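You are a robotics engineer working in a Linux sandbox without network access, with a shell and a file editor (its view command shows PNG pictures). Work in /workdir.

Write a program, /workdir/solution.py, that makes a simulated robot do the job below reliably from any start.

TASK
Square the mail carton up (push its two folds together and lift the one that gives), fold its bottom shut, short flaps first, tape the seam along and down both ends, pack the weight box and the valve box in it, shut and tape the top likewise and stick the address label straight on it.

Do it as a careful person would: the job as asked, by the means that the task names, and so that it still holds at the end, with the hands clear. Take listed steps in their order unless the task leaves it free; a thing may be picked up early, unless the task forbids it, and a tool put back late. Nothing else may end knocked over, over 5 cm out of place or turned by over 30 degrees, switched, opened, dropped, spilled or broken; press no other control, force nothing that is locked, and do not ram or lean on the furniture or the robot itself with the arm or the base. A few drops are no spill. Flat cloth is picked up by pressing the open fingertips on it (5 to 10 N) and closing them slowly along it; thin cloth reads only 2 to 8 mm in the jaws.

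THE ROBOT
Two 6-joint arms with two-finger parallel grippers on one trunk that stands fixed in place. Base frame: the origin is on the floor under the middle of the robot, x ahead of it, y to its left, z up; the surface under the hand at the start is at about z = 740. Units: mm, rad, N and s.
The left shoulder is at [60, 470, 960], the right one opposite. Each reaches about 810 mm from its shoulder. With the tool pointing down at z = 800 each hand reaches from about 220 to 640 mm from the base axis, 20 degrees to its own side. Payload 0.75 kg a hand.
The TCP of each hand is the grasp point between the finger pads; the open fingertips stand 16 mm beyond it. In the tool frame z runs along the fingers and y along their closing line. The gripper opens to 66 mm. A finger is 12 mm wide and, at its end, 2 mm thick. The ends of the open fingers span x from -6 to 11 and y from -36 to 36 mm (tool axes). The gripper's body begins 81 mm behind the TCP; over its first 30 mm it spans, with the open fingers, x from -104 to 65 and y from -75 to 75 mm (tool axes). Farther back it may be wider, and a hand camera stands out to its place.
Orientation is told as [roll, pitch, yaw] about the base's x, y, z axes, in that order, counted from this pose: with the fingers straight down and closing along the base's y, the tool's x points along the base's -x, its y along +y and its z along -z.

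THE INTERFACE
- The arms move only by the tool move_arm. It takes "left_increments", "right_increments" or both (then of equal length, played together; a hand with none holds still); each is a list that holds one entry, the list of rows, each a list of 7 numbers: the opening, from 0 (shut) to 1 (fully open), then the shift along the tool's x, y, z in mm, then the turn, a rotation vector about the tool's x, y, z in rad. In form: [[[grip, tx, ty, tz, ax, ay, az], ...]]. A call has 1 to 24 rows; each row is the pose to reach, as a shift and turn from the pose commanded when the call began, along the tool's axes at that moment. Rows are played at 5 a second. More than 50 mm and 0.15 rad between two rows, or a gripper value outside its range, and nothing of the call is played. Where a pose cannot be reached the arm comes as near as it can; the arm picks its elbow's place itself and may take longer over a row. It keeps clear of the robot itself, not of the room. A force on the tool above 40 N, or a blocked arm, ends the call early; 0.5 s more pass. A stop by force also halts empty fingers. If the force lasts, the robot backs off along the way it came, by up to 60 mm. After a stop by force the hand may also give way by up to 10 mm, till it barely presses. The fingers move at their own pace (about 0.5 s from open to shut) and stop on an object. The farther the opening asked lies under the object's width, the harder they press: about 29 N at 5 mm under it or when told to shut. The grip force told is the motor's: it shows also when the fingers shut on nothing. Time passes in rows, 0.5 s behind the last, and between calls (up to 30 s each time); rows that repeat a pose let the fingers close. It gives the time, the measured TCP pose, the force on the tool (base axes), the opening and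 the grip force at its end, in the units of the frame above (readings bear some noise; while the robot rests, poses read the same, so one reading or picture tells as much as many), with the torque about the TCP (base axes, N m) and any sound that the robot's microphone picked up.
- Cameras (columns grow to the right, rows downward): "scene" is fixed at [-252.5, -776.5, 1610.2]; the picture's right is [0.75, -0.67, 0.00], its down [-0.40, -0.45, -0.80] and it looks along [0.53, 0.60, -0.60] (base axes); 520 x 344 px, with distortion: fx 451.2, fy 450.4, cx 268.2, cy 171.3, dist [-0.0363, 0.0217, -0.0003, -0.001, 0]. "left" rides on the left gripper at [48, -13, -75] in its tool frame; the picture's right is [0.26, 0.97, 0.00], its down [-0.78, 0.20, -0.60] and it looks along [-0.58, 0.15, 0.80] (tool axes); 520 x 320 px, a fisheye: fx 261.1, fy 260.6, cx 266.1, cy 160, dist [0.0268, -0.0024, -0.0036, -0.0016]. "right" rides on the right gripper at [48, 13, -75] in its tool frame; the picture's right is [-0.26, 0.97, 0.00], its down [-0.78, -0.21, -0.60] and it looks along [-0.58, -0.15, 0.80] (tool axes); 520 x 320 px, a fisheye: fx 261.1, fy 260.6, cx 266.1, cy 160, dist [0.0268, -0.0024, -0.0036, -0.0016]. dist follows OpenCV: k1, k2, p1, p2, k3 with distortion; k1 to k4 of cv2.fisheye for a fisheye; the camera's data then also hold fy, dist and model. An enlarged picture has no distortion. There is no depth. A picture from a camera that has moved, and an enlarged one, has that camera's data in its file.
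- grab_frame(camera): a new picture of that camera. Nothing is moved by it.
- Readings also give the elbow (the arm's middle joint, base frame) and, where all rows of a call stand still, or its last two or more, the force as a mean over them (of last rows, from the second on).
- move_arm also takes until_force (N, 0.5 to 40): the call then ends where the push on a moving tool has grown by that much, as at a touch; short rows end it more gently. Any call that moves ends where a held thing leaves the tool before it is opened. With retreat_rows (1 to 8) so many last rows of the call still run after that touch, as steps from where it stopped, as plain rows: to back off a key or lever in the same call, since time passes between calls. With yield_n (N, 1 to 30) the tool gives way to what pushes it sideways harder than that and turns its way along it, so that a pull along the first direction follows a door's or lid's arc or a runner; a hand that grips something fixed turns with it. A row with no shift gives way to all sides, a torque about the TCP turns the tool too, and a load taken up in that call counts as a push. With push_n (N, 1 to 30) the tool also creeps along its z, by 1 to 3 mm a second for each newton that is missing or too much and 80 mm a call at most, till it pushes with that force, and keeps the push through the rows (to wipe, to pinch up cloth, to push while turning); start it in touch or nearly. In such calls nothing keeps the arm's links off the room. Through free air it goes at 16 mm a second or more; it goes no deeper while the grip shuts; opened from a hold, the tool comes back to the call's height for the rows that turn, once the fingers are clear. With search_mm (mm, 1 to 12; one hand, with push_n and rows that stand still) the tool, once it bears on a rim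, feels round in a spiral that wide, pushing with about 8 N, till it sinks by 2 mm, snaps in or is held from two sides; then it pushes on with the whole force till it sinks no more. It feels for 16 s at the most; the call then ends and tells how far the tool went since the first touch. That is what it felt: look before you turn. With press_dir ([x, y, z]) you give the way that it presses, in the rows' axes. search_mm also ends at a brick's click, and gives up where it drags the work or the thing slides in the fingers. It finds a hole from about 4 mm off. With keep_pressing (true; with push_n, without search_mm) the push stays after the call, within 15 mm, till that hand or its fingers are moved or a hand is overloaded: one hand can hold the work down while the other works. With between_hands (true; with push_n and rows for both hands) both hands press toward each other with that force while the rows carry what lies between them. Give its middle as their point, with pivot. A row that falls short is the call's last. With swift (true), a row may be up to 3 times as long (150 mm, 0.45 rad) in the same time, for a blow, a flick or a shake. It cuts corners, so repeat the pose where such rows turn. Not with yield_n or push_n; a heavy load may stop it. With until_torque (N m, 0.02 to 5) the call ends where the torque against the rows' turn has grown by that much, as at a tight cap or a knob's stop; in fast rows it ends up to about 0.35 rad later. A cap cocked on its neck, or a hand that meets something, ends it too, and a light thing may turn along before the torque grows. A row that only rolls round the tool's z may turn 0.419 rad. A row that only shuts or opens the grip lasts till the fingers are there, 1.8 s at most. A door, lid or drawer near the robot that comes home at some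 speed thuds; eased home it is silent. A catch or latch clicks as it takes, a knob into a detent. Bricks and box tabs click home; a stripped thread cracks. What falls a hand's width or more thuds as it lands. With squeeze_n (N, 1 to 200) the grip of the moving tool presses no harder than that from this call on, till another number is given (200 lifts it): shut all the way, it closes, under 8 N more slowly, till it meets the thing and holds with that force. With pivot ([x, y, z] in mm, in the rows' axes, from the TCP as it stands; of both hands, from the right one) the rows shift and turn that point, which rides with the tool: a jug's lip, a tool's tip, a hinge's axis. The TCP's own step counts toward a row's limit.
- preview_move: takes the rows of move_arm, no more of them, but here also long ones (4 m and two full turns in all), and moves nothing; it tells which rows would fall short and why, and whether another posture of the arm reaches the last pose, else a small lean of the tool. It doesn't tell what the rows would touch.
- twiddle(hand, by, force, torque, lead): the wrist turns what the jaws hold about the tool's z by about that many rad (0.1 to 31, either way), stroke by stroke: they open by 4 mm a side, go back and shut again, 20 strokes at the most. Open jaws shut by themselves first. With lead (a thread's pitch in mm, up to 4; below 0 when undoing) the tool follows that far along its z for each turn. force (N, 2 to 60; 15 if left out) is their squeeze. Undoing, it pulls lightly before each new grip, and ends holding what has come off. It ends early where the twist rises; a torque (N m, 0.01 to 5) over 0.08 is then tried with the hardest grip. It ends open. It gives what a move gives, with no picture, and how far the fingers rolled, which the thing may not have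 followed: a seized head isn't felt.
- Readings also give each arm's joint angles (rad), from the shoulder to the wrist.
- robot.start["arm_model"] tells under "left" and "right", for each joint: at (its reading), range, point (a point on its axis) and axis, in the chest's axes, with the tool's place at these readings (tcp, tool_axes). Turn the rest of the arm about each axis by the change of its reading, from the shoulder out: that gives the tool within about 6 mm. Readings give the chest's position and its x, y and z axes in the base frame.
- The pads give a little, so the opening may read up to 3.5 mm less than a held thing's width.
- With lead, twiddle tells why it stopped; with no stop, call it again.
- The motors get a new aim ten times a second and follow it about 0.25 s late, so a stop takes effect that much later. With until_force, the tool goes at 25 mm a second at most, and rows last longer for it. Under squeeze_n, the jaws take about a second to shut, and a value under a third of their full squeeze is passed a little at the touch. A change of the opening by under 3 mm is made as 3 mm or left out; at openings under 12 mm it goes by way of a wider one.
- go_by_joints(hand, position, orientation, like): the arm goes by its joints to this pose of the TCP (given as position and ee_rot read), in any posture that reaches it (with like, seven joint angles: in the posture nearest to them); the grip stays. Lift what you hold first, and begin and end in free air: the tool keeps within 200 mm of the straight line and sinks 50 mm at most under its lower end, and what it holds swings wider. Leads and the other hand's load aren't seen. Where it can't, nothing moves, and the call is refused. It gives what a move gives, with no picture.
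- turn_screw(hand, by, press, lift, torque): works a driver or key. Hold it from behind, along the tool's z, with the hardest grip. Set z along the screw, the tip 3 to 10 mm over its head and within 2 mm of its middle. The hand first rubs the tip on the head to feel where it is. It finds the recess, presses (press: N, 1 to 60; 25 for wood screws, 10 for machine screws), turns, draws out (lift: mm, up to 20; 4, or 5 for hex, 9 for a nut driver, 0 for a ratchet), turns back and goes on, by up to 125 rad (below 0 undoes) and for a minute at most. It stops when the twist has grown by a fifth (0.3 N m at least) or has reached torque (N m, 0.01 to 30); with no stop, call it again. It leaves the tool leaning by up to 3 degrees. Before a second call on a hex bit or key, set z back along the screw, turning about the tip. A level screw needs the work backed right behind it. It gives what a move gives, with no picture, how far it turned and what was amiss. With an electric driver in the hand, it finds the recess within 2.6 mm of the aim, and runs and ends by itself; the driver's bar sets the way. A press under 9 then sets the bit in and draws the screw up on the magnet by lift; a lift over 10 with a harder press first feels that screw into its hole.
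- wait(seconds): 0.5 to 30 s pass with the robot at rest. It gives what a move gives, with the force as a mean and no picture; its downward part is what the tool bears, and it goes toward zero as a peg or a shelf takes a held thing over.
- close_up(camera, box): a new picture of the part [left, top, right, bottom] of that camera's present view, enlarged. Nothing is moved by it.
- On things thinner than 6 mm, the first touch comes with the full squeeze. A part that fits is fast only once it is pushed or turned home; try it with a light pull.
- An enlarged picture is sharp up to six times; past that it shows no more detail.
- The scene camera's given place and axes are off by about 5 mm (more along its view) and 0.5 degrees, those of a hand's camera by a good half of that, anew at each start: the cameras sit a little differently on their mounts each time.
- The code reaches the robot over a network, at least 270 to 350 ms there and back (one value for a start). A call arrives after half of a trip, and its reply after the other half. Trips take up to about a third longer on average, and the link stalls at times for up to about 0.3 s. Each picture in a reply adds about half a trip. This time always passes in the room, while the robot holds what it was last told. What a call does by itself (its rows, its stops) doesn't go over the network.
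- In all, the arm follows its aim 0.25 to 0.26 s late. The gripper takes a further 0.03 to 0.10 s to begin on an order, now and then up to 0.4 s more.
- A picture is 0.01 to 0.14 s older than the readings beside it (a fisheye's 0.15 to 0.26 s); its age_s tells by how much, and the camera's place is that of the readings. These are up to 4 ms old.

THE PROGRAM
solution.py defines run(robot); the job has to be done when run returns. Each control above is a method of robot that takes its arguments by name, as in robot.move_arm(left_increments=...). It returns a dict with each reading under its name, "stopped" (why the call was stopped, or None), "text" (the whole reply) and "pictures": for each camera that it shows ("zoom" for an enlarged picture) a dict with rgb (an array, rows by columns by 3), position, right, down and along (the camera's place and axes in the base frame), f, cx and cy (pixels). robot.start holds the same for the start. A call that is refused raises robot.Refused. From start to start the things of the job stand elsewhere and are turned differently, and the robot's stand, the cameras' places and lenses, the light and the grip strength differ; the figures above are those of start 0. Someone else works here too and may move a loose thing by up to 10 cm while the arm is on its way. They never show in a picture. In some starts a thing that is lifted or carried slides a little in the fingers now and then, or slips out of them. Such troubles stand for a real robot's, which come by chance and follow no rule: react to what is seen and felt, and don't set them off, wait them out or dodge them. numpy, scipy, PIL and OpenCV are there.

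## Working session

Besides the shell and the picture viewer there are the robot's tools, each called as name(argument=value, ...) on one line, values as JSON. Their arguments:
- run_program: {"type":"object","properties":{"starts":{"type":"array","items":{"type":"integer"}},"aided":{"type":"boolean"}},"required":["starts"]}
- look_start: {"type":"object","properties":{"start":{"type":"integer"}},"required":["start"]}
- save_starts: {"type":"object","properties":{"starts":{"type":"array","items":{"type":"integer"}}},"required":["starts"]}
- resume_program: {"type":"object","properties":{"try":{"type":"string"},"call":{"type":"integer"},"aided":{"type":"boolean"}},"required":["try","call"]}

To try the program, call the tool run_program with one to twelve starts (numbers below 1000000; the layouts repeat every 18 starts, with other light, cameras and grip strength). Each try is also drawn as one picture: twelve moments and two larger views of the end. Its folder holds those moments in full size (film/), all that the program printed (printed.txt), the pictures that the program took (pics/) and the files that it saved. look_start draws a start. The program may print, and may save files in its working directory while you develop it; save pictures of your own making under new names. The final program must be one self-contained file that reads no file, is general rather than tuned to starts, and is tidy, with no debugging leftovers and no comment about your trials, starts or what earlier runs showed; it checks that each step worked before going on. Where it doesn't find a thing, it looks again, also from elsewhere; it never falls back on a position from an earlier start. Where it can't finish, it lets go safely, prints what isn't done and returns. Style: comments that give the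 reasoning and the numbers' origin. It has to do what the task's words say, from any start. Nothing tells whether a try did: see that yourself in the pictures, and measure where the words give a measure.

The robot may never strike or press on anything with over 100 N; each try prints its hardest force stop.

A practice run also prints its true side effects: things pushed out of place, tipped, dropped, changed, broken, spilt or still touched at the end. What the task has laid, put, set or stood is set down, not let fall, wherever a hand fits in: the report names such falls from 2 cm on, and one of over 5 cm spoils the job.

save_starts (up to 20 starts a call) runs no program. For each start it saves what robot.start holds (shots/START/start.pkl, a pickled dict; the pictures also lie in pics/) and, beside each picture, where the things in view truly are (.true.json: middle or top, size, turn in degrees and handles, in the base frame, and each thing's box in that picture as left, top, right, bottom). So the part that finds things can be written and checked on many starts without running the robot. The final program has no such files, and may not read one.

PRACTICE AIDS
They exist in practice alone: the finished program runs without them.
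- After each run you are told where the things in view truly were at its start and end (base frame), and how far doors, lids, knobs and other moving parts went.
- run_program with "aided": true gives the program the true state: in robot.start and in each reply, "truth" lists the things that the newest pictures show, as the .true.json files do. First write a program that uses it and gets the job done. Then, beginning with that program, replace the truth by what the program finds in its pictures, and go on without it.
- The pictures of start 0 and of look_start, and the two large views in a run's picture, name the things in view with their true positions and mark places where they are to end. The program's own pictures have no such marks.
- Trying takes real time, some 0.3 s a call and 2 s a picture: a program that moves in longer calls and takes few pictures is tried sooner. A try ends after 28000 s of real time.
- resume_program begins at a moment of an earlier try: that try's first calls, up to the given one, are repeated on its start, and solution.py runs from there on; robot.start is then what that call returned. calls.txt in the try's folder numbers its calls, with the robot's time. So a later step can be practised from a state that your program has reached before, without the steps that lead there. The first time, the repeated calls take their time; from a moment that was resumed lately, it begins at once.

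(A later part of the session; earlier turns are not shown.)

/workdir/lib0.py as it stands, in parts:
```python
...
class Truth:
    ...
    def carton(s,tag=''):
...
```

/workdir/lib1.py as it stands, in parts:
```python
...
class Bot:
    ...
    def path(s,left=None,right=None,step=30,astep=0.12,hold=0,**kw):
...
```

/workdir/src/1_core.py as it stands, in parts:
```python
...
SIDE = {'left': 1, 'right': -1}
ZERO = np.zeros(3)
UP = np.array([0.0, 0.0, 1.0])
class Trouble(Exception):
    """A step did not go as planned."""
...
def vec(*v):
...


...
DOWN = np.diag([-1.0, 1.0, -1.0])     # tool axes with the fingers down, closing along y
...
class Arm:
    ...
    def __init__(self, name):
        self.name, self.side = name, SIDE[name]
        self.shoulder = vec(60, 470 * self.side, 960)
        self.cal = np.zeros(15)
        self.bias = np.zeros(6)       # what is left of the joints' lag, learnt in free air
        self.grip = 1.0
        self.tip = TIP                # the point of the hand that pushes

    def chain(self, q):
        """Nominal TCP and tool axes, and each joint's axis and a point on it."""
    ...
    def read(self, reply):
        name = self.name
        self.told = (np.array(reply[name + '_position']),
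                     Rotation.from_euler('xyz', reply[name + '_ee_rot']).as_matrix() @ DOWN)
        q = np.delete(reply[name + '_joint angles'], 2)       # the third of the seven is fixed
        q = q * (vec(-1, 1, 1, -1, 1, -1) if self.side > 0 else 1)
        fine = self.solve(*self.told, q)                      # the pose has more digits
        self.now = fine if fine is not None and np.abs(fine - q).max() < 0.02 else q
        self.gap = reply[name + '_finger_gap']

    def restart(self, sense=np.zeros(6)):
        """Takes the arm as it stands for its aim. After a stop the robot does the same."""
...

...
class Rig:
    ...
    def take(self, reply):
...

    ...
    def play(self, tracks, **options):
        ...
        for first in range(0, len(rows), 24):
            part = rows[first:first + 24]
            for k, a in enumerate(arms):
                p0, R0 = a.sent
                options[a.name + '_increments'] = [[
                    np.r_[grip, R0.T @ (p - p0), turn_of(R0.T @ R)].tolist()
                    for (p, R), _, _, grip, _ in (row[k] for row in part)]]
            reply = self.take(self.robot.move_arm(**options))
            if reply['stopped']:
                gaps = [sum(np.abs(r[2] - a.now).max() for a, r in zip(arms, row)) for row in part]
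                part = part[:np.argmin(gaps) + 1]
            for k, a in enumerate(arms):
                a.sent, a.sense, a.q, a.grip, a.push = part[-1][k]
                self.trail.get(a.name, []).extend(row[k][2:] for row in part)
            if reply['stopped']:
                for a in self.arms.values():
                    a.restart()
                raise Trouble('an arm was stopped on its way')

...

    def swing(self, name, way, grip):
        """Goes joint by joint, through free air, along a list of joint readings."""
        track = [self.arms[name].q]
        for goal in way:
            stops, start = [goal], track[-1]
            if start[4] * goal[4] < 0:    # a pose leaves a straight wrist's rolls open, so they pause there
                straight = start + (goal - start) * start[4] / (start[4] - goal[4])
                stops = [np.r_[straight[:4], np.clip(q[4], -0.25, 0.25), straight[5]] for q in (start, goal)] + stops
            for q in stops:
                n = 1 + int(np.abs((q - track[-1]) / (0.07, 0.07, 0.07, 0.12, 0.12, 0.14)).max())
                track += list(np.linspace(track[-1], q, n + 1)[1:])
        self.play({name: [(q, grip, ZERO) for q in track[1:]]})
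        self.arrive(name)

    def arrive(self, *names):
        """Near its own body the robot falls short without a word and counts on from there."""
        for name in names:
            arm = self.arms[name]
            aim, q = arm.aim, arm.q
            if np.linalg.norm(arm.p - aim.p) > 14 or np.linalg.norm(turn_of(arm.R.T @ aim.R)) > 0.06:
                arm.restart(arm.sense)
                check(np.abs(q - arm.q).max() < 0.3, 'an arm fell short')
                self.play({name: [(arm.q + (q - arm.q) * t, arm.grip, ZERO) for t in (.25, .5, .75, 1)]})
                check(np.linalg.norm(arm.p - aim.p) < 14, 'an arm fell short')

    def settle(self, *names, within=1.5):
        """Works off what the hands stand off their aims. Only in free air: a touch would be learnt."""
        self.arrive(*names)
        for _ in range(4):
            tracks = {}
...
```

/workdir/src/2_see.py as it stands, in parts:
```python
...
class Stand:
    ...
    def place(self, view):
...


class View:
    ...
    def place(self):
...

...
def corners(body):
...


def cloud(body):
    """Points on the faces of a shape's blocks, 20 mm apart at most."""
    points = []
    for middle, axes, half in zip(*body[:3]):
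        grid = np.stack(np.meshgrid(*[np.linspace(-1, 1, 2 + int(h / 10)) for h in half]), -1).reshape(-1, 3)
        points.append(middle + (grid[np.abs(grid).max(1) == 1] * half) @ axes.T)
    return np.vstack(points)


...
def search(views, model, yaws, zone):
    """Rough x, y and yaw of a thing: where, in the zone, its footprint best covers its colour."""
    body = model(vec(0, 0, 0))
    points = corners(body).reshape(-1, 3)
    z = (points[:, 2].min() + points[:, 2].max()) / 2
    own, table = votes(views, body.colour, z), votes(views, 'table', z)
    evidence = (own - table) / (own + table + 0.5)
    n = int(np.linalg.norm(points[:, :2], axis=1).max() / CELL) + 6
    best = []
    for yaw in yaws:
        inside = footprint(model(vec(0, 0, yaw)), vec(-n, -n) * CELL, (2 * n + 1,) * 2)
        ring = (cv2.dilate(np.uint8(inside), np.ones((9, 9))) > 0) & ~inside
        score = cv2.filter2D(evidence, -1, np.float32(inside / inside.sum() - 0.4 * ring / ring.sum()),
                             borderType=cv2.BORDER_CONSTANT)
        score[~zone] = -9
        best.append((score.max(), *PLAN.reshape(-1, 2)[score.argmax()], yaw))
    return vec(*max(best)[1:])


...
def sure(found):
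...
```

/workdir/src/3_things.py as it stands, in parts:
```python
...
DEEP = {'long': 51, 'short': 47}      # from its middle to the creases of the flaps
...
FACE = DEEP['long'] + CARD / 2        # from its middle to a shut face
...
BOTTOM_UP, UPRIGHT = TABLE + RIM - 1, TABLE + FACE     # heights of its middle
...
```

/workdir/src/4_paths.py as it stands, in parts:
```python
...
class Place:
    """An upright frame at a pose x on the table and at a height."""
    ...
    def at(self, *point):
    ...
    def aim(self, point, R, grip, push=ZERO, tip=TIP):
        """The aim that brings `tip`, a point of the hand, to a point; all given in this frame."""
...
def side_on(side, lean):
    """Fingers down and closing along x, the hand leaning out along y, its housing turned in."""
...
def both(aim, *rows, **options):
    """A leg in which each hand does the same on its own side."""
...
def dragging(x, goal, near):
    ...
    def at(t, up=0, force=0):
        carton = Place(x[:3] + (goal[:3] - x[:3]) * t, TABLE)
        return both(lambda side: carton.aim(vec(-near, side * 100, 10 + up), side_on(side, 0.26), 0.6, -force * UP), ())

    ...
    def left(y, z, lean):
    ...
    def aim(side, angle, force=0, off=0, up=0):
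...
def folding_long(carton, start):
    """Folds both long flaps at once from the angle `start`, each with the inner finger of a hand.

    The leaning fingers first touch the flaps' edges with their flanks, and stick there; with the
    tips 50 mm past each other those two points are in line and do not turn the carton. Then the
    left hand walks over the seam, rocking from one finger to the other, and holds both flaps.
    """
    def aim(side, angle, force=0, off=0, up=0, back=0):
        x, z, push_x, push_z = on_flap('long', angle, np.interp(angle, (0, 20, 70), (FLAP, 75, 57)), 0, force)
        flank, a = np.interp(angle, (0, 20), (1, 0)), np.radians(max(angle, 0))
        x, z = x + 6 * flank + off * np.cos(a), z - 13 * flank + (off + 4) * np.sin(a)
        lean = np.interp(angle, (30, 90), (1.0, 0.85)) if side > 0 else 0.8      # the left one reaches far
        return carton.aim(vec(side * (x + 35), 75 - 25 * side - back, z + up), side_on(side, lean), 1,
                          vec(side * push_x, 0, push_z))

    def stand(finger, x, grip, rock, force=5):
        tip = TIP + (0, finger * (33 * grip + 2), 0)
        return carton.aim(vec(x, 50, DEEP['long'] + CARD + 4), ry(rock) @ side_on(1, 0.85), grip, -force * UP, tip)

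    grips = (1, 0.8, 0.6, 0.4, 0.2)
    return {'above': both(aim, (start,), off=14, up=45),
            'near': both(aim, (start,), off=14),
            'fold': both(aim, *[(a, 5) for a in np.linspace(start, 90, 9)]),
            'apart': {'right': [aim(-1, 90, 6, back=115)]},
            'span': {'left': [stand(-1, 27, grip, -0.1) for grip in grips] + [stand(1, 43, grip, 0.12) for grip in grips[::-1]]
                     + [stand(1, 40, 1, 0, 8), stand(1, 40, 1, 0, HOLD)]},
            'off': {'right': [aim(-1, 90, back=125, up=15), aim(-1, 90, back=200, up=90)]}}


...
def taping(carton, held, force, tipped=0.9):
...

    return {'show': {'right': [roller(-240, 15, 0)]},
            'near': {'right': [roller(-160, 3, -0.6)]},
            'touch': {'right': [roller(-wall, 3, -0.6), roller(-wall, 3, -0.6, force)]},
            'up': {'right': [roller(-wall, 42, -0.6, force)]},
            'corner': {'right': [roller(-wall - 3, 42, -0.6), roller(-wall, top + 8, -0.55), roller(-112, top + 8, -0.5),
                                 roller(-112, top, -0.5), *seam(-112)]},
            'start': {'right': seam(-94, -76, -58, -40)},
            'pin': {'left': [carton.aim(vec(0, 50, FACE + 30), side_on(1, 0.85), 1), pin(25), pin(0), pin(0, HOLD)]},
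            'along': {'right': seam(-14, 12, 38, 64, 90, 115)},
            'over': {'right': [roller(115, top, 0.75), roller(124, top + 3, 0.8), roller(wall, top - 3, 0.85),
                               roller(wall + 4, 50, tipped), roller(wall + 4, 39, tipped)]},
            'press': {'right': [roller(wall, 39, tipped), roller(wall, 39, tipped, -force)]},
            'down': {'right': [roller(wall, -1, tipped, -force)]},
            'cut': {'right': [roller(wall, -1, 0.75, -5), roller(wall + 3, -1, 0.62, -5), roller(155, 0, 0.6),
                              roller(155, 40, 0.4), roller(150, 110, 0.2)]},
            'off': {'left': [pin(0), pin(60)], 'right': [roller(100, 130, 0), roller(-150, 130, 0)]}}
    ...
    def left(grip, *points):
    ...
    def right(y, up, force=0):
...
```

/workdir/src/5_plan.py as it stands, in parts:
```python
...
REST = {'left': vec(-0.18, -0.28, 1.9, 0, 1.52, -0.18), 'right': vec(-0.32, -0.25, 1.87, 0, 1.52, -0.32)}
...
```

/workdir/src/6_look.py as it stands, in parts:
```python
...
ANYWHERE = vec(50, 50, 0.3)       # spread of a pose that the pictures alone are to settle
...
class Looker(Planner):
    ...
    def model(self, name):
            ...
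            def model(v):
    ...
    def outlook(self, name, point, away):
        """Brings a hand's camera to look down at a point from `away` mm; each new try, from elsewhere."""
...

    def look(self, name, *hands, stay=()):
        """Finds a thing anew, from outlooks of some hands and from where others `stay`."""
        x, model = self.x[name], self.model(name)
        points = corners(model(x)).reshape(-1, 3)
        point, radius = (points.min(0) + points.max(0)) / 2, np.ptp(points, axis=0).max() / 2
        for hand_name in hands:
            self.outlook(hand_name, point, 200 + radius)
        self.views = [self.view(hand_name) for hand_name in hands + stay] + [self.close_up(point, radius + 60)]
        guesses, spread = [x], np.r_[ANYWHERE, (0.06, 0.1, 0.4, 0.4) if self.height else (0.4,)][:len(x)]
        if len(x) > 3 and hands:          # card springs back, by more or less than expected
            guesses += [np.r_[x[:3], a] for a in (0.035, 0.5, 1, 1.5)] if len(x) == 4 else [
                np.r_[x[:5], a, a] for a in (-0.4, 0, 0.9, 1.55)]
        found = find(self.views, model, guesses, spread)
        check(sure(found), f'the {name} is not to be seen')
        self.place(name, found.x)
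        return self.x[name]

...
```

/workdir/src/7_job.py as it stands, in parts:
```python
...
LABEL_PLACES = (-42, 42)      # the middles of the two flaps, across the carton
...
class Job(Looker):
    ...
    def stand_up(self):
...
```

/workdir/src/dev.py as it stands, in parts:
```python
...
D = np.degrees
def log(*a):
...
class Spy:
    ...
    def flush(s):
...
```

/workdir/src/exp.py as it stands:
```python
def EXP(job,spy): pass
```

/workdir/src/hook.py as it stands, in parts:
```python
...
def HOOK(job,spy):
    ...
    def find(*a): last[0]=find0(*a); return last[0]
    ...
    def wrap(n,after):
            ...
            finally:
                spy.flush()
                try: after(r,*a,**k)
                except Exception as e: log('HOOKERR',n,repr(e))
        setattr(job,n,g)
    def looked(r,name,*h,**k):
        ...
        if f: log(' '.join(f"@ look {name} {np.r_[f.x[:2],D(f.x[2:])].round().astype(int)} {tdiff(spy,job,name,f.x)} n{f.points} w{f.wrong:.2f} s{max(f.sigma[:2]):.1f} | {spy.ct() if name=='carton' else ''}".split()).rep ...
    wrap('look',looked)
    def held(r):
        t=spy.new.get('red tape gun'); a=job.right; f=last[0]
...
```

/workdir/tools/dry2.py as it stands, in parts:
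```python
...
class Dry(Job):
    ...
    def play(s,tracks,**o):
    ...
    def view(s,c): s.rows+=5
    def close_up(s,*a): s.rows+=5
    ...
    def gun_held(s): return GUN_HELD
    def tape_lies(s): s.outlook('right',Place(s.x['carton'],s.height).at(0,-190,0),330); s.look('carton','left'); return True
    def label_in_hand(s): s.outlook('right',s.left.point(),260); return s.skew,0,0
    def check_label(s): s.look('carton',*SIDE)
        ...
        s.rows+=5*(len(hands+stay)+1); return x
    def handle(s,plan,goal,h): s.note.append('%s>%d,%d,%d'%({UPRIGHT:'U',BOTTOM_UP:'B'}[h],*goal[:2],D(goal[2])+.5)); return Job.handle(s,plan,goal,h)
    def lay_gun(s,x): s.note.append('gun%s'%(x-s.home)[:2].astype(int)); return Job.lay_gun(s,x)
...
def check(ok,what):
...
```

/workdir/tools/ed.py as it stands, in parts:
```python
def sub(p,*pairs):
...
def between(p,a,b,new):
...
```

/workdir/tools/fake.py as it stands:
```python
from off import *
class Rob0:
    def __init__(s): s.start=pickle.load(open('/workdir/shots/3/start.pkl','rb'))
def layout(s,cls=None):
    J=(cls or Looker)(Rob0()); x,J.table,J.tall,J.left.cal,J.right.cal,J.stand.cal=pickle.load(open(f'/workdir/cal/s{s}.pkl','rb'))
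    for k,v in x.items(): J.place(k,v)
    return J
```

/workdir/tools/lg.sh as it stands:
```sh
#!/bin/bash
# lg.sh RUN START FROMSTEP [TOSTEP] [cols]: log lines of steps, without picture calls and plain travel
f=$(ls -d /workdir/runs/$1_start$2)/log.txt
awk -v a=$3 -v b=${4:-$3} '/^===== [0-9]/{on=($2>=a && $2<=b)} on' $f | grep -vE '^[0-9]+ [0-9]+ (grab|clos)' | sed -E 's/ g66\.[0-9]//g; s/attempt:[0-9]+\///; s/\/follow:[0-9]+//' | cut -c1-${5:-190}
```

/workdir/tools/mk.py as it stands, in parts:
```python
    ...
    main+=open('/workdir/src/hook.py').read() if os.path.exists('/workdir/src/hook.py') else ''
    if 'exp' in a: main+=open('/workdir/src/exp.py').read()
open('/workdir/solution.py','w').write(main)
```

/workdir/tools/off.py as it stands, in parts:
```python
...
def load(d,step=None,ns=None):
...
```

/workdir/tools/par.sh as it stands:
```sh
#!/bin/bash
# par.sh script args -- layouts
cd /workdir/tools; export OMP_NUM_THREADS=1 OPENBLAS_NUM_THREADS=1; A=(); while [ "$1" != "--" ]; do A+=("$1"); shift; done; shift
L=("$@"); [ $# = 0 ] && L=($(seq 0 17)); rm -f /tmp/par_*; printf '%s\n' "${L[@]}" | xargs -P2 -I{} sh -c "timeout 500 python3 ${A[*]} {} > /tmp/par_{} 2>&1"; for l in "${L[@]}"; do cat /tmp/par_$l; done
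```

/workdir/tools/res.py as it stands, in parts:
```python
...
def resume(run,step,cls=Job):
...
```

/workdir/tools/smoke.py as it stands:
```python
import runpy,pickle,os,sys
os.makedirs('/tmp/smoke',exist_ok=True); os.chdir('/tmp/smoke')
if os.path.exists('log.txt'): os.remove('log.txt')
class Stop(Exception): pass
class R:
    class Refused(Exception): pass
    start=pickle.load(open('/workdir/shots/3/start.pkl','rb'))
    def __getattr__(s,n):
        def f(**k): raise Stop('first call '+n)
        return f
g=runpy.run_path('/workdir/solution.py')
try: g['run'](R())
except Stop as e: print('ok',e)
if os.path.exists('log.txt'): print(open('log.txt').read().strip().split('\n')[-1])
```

```bash
cd /workdir && grep -n -B4 -A8 'an arm fell short' runs/075_start9/log.txt | grep -vE ' (grab|clos):' | sed -E 's/ (left|right) joints allow[^]]*\]//g; s/\| [KC].*//' | cut -c1-260; for s in 2 4 6 7 9; do tools/lg.sh 075 $s 6 6 200 | grep -E 'fold:|seal:4[12][0-9] |@ look carton' | tail -9 | sed -E 's/^([0-9]+) [0-9]+ ([a-z_]+:-?[0-9]+\/)?/\1 /; s/ t90//; s/ [bflr]t-?[01]\b//g; s/ g[0-9.]+//g; s/([lr])\[[-0-9 ]+\] /\1 /g' | cut -c1-140 | grep -E 'K\['; echo; done
```

```text
172-@ look carton [373 -285 7 90] err [8.7 5.2 1. ] n562 w0.00 s0.3 
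173-NOMARK Can't pickle <class '<run_path>.View'>: import of module '<run_path>' failed
174-===== 4 stand it on end cpu 67
175-151 414 handle:187/close_in:43 l[356 -82 1046] e[0 0 0] F[2 -6 -3] g59.4
176:@ TROUBLE an arm fell short ['stand_up:284', 'handle:187', 'close_in:43', 'approach:-173', 'travel:-182', 'swing:-1175', 'arrive:-1166', 'check:-1451']
177-152 415 recover:547/back_out:532 r[210 -334 1043] e[-2 -3 -2] F[2 0 -4] g66.0
178-153 416 recover:547/back_out:532 l[353 -64 1089] e[20 -27 -55] F[3 -11 -3] g59.4 FAR q[-62 6 91 -1 14 0] now[-62 14 92 43 3 -44] left hand out of reach, approached as far as the arm can: row 3 (row 3: the arm can't take that pose from this posture; short b
179-154 420 recover:554/rest:38 l[343 395 975] e[0 0 0] F[8 -2 0] g66.0 
180-155 422 recover:554/rest:38 l[334 426 1044] e[-1 0 -3] F[1 -1 -4] g66.0
181-156 426 recover:554/rest:38 r[337 -563 1050] e[-3 -1 -1] F[-7 2 -3] g66.0 
182-157 430 attempt:559/stand_up:281 l[207 -125 948] e[2 2 1] F[-3 14 -2] g66.0 
183-158 433 attempt:559/stand_up:281 r[258 -399 1034] e[-1 -3 -3] F[6 1 2] g66.0 
@ look carton [401 -215 29 -1 89 1 1] err [4.4 -0.8 -0.3] n602 w0.00 s0.3 | K[397 -214 876] y30 bb0 fb0 lb89 lw88 rb93
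200 fold:295 l e[-1 2 2] F[-12 14 -6] | K[397 -214 876] y30 bb0 fb0 lb89 lw88 rb93
@ look carton [401 -216 30 -2 89 -3 -2] err [3.4 -1.9 0.9] n326 w0.00 s0.6 | K[397 -214 876] y30 bb0 fb0 lb89 lw88 rb93
206 fold:298 l e[-1 -1 0] F[-10 13 2] r e[-1 -1 -3] F[-6 -4 -2] | K[397 -215 876] y30 bb0 fb0 lb89 lw88 rb93
208 fold:300 l e[0 -1 -2] F[-8 12 7] r e[-1 1 -1] F[-2 -2 8] | K[400 -214 876] y32 bb90 fb90 lb90 lw89 rb93
@ look carton [404 -215 32 -1 90 93 94] err [3.5 -1. 0.1] n439 w0.00 s0.4 | K[400 -214 876] y32 bb90 fb90 lb92 lw89 rb93

@ look carton [409 -210 29 -2 91 0 1] err [0.2 0.2 -0.1] n385 w0.00 s0.6 | K[409 -210 876] y30 bb0 fb0 lb90 lw88 rb93
220 fold:298 l e[-1 -2 1] F[6 -7 7] r e[-1 -2 -3] F[-6 -2 -2] | K[410 -210 877] y30 bb-0 fb0 lb90 lw88 rb93
221 fold:298 l e[0 0 0] F[2 -2 8] r e[-1 0 0] F[-7 -4 -3] | K[410 -210 877] y30 bb-1 fb0 lb90 lw88 rb93
222 fold:298 l e[2 0 1] F[-4 3 3] | K[409 -210 878] y30 t91 bb-1 fb0 lb90 lw88 rb93
223 fold:298 l e[0 0 0] F[8 -10 11] | K[409 -210 877] y30 bb-1 fb0 lb90 lw88 rb93
224 fold:300 l e[1 2 0] F[-5 10 6] r e[-2 1 1] F[1 1 8] | K[408 -209 876] y33 bb90 fb90 lb90 lw88 rb93
@ look carton [408 -210 33 -2 90 88 90] err [-0.1 -0.8 0.5] n366 w0.00 s0.4 | K[408 -209 876] y33 bb90 fb90 lb91 lw88 rb93

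@ look carton [411 -218 29 -1 91 -2 -3] err [1.2 -2. -0.1] n446 w0.00 s0.6 | K[409 -216 876] y30 bb-1 fb-1 lb90 lw88 rb93
310 fold:300 l e[3 1 1] F[-7 10 6] r e[-2 2 0] F[2 0 11] | K[408 -218 876] y36 bb88 fb90 lb90 lw88 rb93
@ look carton [411 -219 35 -2 90 93 89] err [1.7 -1.5 0.3] n423 w0.00 s0.4 | K[409 -217 876] y36 bb90 fb90 lb91 lw88 rb93

@ look carton [412 -215 29 -1 91 1 0] err [-1.9 -0.9 -0.3] n669 w0.00 s0.3 | K[414 -214 876] y29 bb0 fb0 lb89 lw89 rb93
@ look carton [411 -216 29 -1 91 -2 -1] err [-2.4 -1.5 0. ] n333 w0.00 s0.4 | K[414 -214 876] y29 bb0 fb0 lb89 lw89 rb93
205 fold:300 l e[3 1 1] F[-7 12 4] r e[-2 0 -1] F[0 0 7] | K[413 -216 876] y34 bb89 fb90 lb90 lw90 rb93
@ look carton [411 -217 34 0 90 102 88] err [-2.2 -1.2 -0.1] n437 w0.00 s0.4 | K[414 -216 876] y34 bb90 fb90 lb93 lw90 rb93

@ look carton [401 -209 28 0 90 -3 -1] err [8.1 2. -0.1] n323 w0.00 s0.6 | K[393 -212 876] y28 bb0 fb0 lb90 lw89 rb94
242 fold:300 l e[0 0 -1] F[-7 12 5] r e[1 1 1] F[1 0 8] | K[398 -209 876] y32 bb90 fb88 lb90 lw90 rb94
@ look carton [411 -213 34 4 90 91 91] err [6.8 4.6 -0.9] n368 w0.00 s0.6 | K[404 -217 876] y33 bb90 fb90 lb91 lw92 rb93
```

```bash
cd /workdir && sed -n 149,152p runs/075_start9/calls.txt | cut -c1-200; python3 - <<'EOF'
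import sys; sys.path.insert(0,'/workdir/tools')
from fake import *
V,M,T=load('075_start9',ns=range(146,151))
print({h:D(M[h].now).round() for h in SIDE})
J=layout(9,Job); J.left.cal=M['left'].cal; J.right.cal=M['right'].cal
for h in SIDE: J.arms[h].q=J.arms[h].now=M[h].now
J.place('carton',vec(373,-285,np.radians(7),np.pi/2)); J.place('weight box',(300,300,0)); J.place('valve box',(361,217,0))
def swing(name,way,grip): print(name,[D(q).round() for q in way]); raise SystemExit
J.swing=swing; J.stand_up()
EOF
```

```text
149 407.0 s grab_frame
150 407.6 s close_up
151 413.5 s move_arm
152 414.6 s move_arm
{'left': array([-73.,  30.,  72.,   2.,  53.,  -8.]), 'right': array([ 42., -29., 123.,   0.,  90.,   7.])}
left [array([-55.,  14., 100.,  51., -35., -48.]), array([-57.,  42.,  89.,  36., -47., -29.])]
```

```bash
cd /workdir/tools && python3 - <<'EOF'
from ed import *
between('1_core.py','    def swing(self','    def arrive(','''    def swing(self, name, way, grip):
        """Goes joint by joint, through free air, along a list of joint readings."""
        def rows(start, goal):
            n = 1 + int(np.abs((goal - start) / (0.07, 0.07, 0.07, 0.12, 0.12, 0.14)).max())
            return [(q, grip, ZERO) for q in np.linspace(start, goal, n + 1)[1:]]

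        track = []
        for start, goal in zip([self.arms[name].q, *way], way):
            if start[4] * goal[4] < 0:    # rows are poses, and the robot stalls on those with a straight wrist
                before, after = (start + (goal - start) * (start[4] - np.clip(q[4], -0.25, 0.25)) / (start - goal)[4]
                                 for q in (start, goal))
                self.play({name: track + rows(start, before)})
                self.flip(name, after)
                track, start = [], after
            track += rows(start, goal)
        self.play({name: track})
        self.arrive(name)

    def flip(self, name, q):
        """A short way by the joints, which may lead through a straight wrist."""
        arm = self.arms[name]
        p, R = arm.chain(q)[:2]
        reply = self.take(self.robot.go_by_joints(
            hand=name, position=p.tolist(), orientation=Rotation.from_matrix(R @ DOWN).as_euler('xyz').tolist(),
            like=np.insert(q * arm.signs, 2, 0).tolist()))
        self.go_on(reply)
        arm.q, arm.sent, arm.bias = q, (p, R), np.zeros(6)

''')
sub('1_core.py','''            if reply['stopped']:
                for a in self.arms.values():
                    a.restart()
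                raise Trouble('an arm was stopped on its way')
''','''            self.go_on(reply)

    def go_on(self, reply):
        if reply['stopped']:
            for arm in self.arms.values():
                arm.restart()
            raise Trouble('an arm was stopped on its way')
''','''        q = np.delete(reply[name + '_joint angles'], 2)       # the third of the seven is fixed
        q = q * (vec(-1, 1, 1, -1, 1, -1) if self.side > 0 else 1)
''','''        q = np.delete(reply[name + '_joint angles'], 2) * self.signs      # the third of the seven is fixed
''','''        self.cal = np.zeros(15)
''','''        self.signs = vec(-self.side, 1, 1, -self.side, 1, -self.side)      # the left arm's readings are mirrored
        self.cal = np.zeros(15)
''')
sub('4_paths.py',"75 - 25 * side - back","75 - 30 * side - back","tips 50 mm past","tips 60 mm past","vec(x, 50, DEEP","vec(x, 45, DEEP","vec(0, 50, FACE + 30)","vec(0, 45, FACE + 30)","back=115","back=120","back=125","back=130","back=200","back=205",
"return both(lambda side: carton.aim(vec(-near, side * 100, 10 + up), side_on(side, 0.26), 0.6, -force * UP), ())",
"""# The flat carton is 10 mm thick under the left hand and 15 under the right one.
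        return both(lambda side: carton.aim(vec(-near, side * 100, 12.5 - 2.5 * side + up), side_on(side, 0.26),
                                            0.6, -force * UP), ())""")
between('6_look.py','    def look(self','    def tape_lies','''    def locate(self, name, hands, guesses=()):
        """Fits a thing, about where it was, to new pictures from the hands and the scene camera."""
        x = self.x[name]
        point, radius = bounds(self.model(name)(x))
        self.views = [self.view(hand_name) for hand_name in hands] + [self.close_up(point, radius + 60)]
        spread = np.r_[ANYWHERE, (0.06, 0.1, 0.4, 0.4) if self.height else (0.4,)][:len(x)]
        return find(self.views, self.model(name), [x, *guesses], spread)

    def look(self, name, *hands, stay=()):
        """Finds a thing anew, from outlooks of some hands and from where others `stay`."""
        x = self.x[name]
        point, radius = bounds(self.model(name)(x))
        for hand_name in hands:
            self.outlook(hand_name, point, 200 + radius)
        # Card springs back by more or less than expected, so several angles are tried.
        guesses = {3: [], 4: [np.r_[x[:3], a] for a in (0.035, 0.5, 1, 1.5)],
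                   7: [np.r_[x[:5], a, a] for a in (-0.4, 0, 0.9, 1.55)]}[len(x)]
        found = self.locate(name, hands + stay, guesses)
        check(sure(found), f'the {name} is not to be seen')
        self.place(name, found.x)
        return self.x[name]

    def glance(self, name, *hands):
        """A last look from where the hands are, since someone may have moved the thing.

        Such pictures may show little of it, so they count as far as they are sure: against 1.5 mm
        and 1 degree for what was known before.
        """
        x, found = self.x[name], self.locate(name, hands)
        change = found.x - x
        check(found.points > 40 and found.wrong < 0.12, f'the {name} is not to be seen')
        if np.linalg.norm(change[:2]) > 12 or abs(change[2]) > 0.12:
            self.place(name, found.x)
            raise Trouble(f'the {name} has moved')
        self.place(name, x + change / (1 + (found.sigma / np.r_[1.5, 1.5, [0.017] * (len(x) - 2)]) ** 2))
        return self.x[name]

''')
sub('2_see.py','def cloud(body):','''def bounds(body):
    """The middle of a shape and half of its greatest extent."""
    points = corners(body).reshape(-1, 3)
    return (points.min(0) + points.max(0)) / 2, np.ptp(points, axis=0).max() / 2


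def cloud(body):''','''    points = corners(body).reshape(-1, 3)
    z = (points[:, 2].min() + points[:, 2].max()) / 2
''','''    z = bounds(body)[0][2]
''',"np.linalg.norm(points[:, :2], axis=1).max()","np.linalg.norm(corners(body)[..., :2], axis=2).max()")
sub('hook.py',"    wrap('look',looked)\n","    wrap('locate',looked)\n")
s=open('/workdir/tools/dry2.py').read()
s=s.replace("    def handle(s,plan","    def glance(s,name,*hands): s.rows+=5*(len(hands)+1); return s.x[name]\n    def flip(s,name,q): a=s.arms[name]; a.q=a.now=q; s.note.append('flip')\n    def handle(s,plan")
open('/workdir/tools/dry2.py','w').write(s)
open('/workdir/src/exp.py','w').write('''def EXP(job,spy):
    def test():
        for h in SIDE: job.swing(h,[REST[h]],1)
        A=[np.radians(v) for v in ((-73,10,72,2,53,-8),(-55,4,90,51,-35,-48),(-50,0,80,-70,40,100),(-40,-10,90,-20,-8,-60),(-30,-5,80,100,30,-120))]
        for h in SIDE:
            for q in A:
                job.swing(h,[q*job.arms[h].signs*(-1,1,1,-1,1,-1)],0.5); a=job.arms[h]; spy.flush(); log('@ err',D(a.now-a.q))
            job.swing(h,[REST[h]],1)
    job.steps=lambda:[('t',test)]
''')
EOF
python3 mk.py exp && python3 smoke.py
```

```text
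Stop: first call move_arm
```

run_program(starts=[9], aided=true)

```text
start 9: the program ran to its end; ended at 77 s after 31 calls; force stops 0; side effects: none; picture: runs/076_start9/film.png
truly, at the start (base frame, mm): mail carton middle [372.0, -240.0, 742.0], turned -91.0 degrees; weight box middle [263.0, 119.0, 758.0], turned -79.0 degrees; mail carton inside top [327.0, -240.0, 828.0], turned -91.0 degrees; valve box middle [293.0, -25.0, 760.0], turned 91.0 degrees; address label middle [487.0, 9.0, 815.0], turned -58.0 degrees; mail carton back top flap middle [464.0, -411.0, 752.0], turned to 0.0 degrees (shut 90.0, open 0.0); mail carton back wall middle [370.0, -410.0, 752.0], turned to 178.0 degrees (shut 90.0, open 0.0); mail carton front top flap middle [466.0, -241.0, 742.0], turned to 0.0 degrees (shut 90.0, open 0.0); mail carton left top flap middle [462.0, -206.0, 749.0], turned to 0.0 degrees (shut 90.0, open 0.0); label feeder middle [509.0, 23.0, 777.0], turned -58.0 degrees; mail carton left wall middle [372.0, -205.0, 749.0], turned to 2.0 degrees (shut 90.0, open 0.0); mail carton back bottom flap middle [276.0, -409.0, 752.0], turned to 0.0 degrees (shut 90.0, open 0.0); leaflet middle [726.0, -311.0, 873.0], turned -107.0 degrees; mail carton front bottom flap middle [278.0, -239.0, 742.0], turned to 0.0 degrees (shut 90.0, open 0.0); mail carton left bottom flap middle [282.0, -204.0, 749.0], turned to 0.0 degrees (shut 90.0, open 0.0); red tape gun middle [463.0, -683.0, 769.0], turned 19.0 degrees
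truly, at the end (base frame, mm): mail carton middle [372.0, -240.0, 742.0], turned -91.0 degrees; weight box middle [263.0, 119.0, 758.0], turned -79.0 degrees; mail carton inside top [327.0, -240.0, 828.0], turned -91.0 degrees; valve box middle [293.0, -25.0, 760.0], turned 91.0 degrees; address label middle [487.0, 9.0, 815.0], turned -58.0 degrees; mail carton back wall middle [370.0, -410.0, 752.0], turned to 178.0 degrees (shut 90.0, open 0.0); mail carton back bottom flap middle [276.0, -409.0, 752.0], turned to 0.0 degrees (shut 90.0, open 0.0); red tape gun middle [463.0, -683.0, 769.0], turned 19.0 degrees; mail carton back top flap middle [464.0, -411.0, 752.0], turned to 0.0 degrees (shut 90.0, open 0.0); mail carton front bottom flap middle [278.0, -239.0, 742.0], turned to 0.0 degrees (shut 90.0, open 0.0)
truly, parts that move: mail carton back top flap turns from 90 (shut) to 0 (open) degrees: 0 at the start, 0 to 0 on the way, 0 at the end; mail carton back wall turns from 90 (shut) to 0 (open) degrees: 178 at the start, 178 to 178 on the way, 178 at the end; mail carton front top flap turns from 90 (shut) to 0 (open) degrees: 0 at the start, 0 to 0 on the way, 0 at the end; mail carton left top flap turns from 90 (shut) to 0 (open) degrees: 0 at the start, 0 to 0 on the way, 0 at the end; mail carton left wall turns from 90 (shut) to 0 (open) degrees: 2 at the start, 2 to 2 on the way, 2 at the end; mail carton back bottom flap turns from 90 (shut) to 0 (open) degrees: 0 at the start, 0 to 0 on the way, 0 at the end; mail carton front bottom flap turns from 90 (shut) to 0 (open) degrees: 0 at the start, 0 to 0 on the way, 0 at the end; mail carton left bottom flap turns from 90 (shut) to 0 (open) degrees: 0 at the start, 0 to 0 on the way, 0 at the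 end
```

```bash
cd /workdir && grep -E '@|go_b|FAIL|Error' runs/076_start9/log.txt | cut -c1-160 | head -30
```

```text
@ err [-0.3 -0.8  1.9  0.6 -1.  -0.2]
5 15 go_b: attempt:559
@ err [ 0.   0.5 -0.1  0.2  0.1 -0.2]
8 21 go_b: attempt:559
@ err [ 0.  -0.   0.9 -0.2 -0.1  0.8]
11 29 go_b: attempt:559
@ err [-0.1  0.6 -0.2 -1.7  0.6  1.6]
14 33 go_b: attempt:559
@ err [-0.   0.3  0.2 -0.1  0.1 -0.7]
@ err [ 0.3 -0.5  1.3 -0.7 -0.3  0.5]
20 52 go_b: attempt:559
@ err [-0.1  0.3  0.2 -0.6  0.1  0.5]
23 58 go_b: attempt:559
@ err [ 0.3  0.3  0.1 -0.7 -0.4  0.5]
26 65 go_b: attempt:559
@ err [-0.2  0.2  0.4 -3.4  0.1  3.6]
29 70 go_b: attempt:559
@ err [-0.3  0.2 -0.1  0.7 -0.5 -0.4]
```

```bash
cd /workdir/tools && echo "" > ../src/exp.py && cat > /tmp/d.py <<'EOF'
import sys; sys.path.insert(0,'/workdir/tools')
from res import *
class O(Job):
    def outlook(s,*a): pass
    def view(s,c): return [v for v in s.V if v.cam==c][0]
    def close_up(s,*a): return s.view('scene')
def mk(run,ns,step):
    J=resume(run,step,O); J.V,M,T=load(run,ns=ns); J.arms={h:M[h] for h in SIDE}; J.left,J.right=J.arms.values(); J.skew=0; J.tries=0; return J,T
J,T=mk('074_start0',(580,581,582),13); print('tape',J.tape_lies())
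J,T=mk('074_start0',(681,682,683),14); J.place('carton',J.x['carton']+(0,0,0,0,0,0,0))
try: print(J.label_in_hand())
except Trouble as e: print(e)
for run,ns in (('074_start0',(694,695,696)),('074_start3',(732,733,734)),('074_start8',(646,647,648))):
    J,T=mk(run,ns,14); f0=find
    try: J.check_label(); print('label ok')
    except Trouble as e: print(e)
    x=J.x['carton']; g=[vec(*Place(x,0).at(a,0,0)[:2],x[2]+np.pi/2) for a in LABEL_PLACES]; f=find(J.views,partial(label,z=UPRIGHT+FACE+2),g,ANYWHERE); print(f.x[:2],D(f.x[2]-g[0][2]),f.points,f.wrong,f.sigma,T['address label']['centre'])
EOF
python3 /tmp/d.py; python3 mk.py && python3 smoke.py; ./par.sh dry2.py 17 -- 10 11 | cut -c1-500
```

```text
tape True
the carton has moved
label ok
[ 453.9 -149.7] -1.6481226204744168 138 0.006172839506172839 [0.4 0.5 0. ] [461.0, -148.0, 845.0]
label ok
[ 461.4 -162. ] -0.6656407900963418 251 0.004132231404958678 [0.3 0.4 0. ] [466.0, -161.0, 845.0]
label ok
[ 390.7 -160. ] -0.18866049673982663 256 0.004132231404958678 [0.3 0.3 0. ] [390.0, -156.0, 845.0]
Stop: first call move_arm
L 10 cpu 58 robot 1126 s  |1: v[300 355  0] g30,0.15,3.1,0 b0 u10 r11 w[365 220  0] g0,0.15,0,-0.25 b0 u10 r12 |2: drag[400 -156  13] (32s) |4: B>400,-179,25 flip |5: flip |6: B>400,-214,28 flip flip gun[0 0] r:slack=5@tape |7: U>400,-193,25 flip |8: flip |9: w[285  0  0] g0,0.15,0,0 b0 u10 r12 |10: v[285  0  0] g0,0.15,0,0 b0 u10 r12 |12: U>420,-193,28 flip flip gun[0 0] |13: flip |15: flip 
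L 11 cpu 24 robot 1068 s  |1: w[365 281 90] g-15,0.15,0,0 b0 u10 r12 |2: drag[375 -134  13] |4: B>400,-186,25 flip |5: flip |6: B>400,-214,28 flip flip gun[0 0] r:slack=5@tape |7: U>400,-200,25 flip |8: flip |9: w[285  0  0] g0,0.15,0,0 b0 u10 r12 |10: v[285  0  0] g0,0.15,0,0 b0 u10 r12 |12: gun[0 0] |13: flip |15: flip 
```

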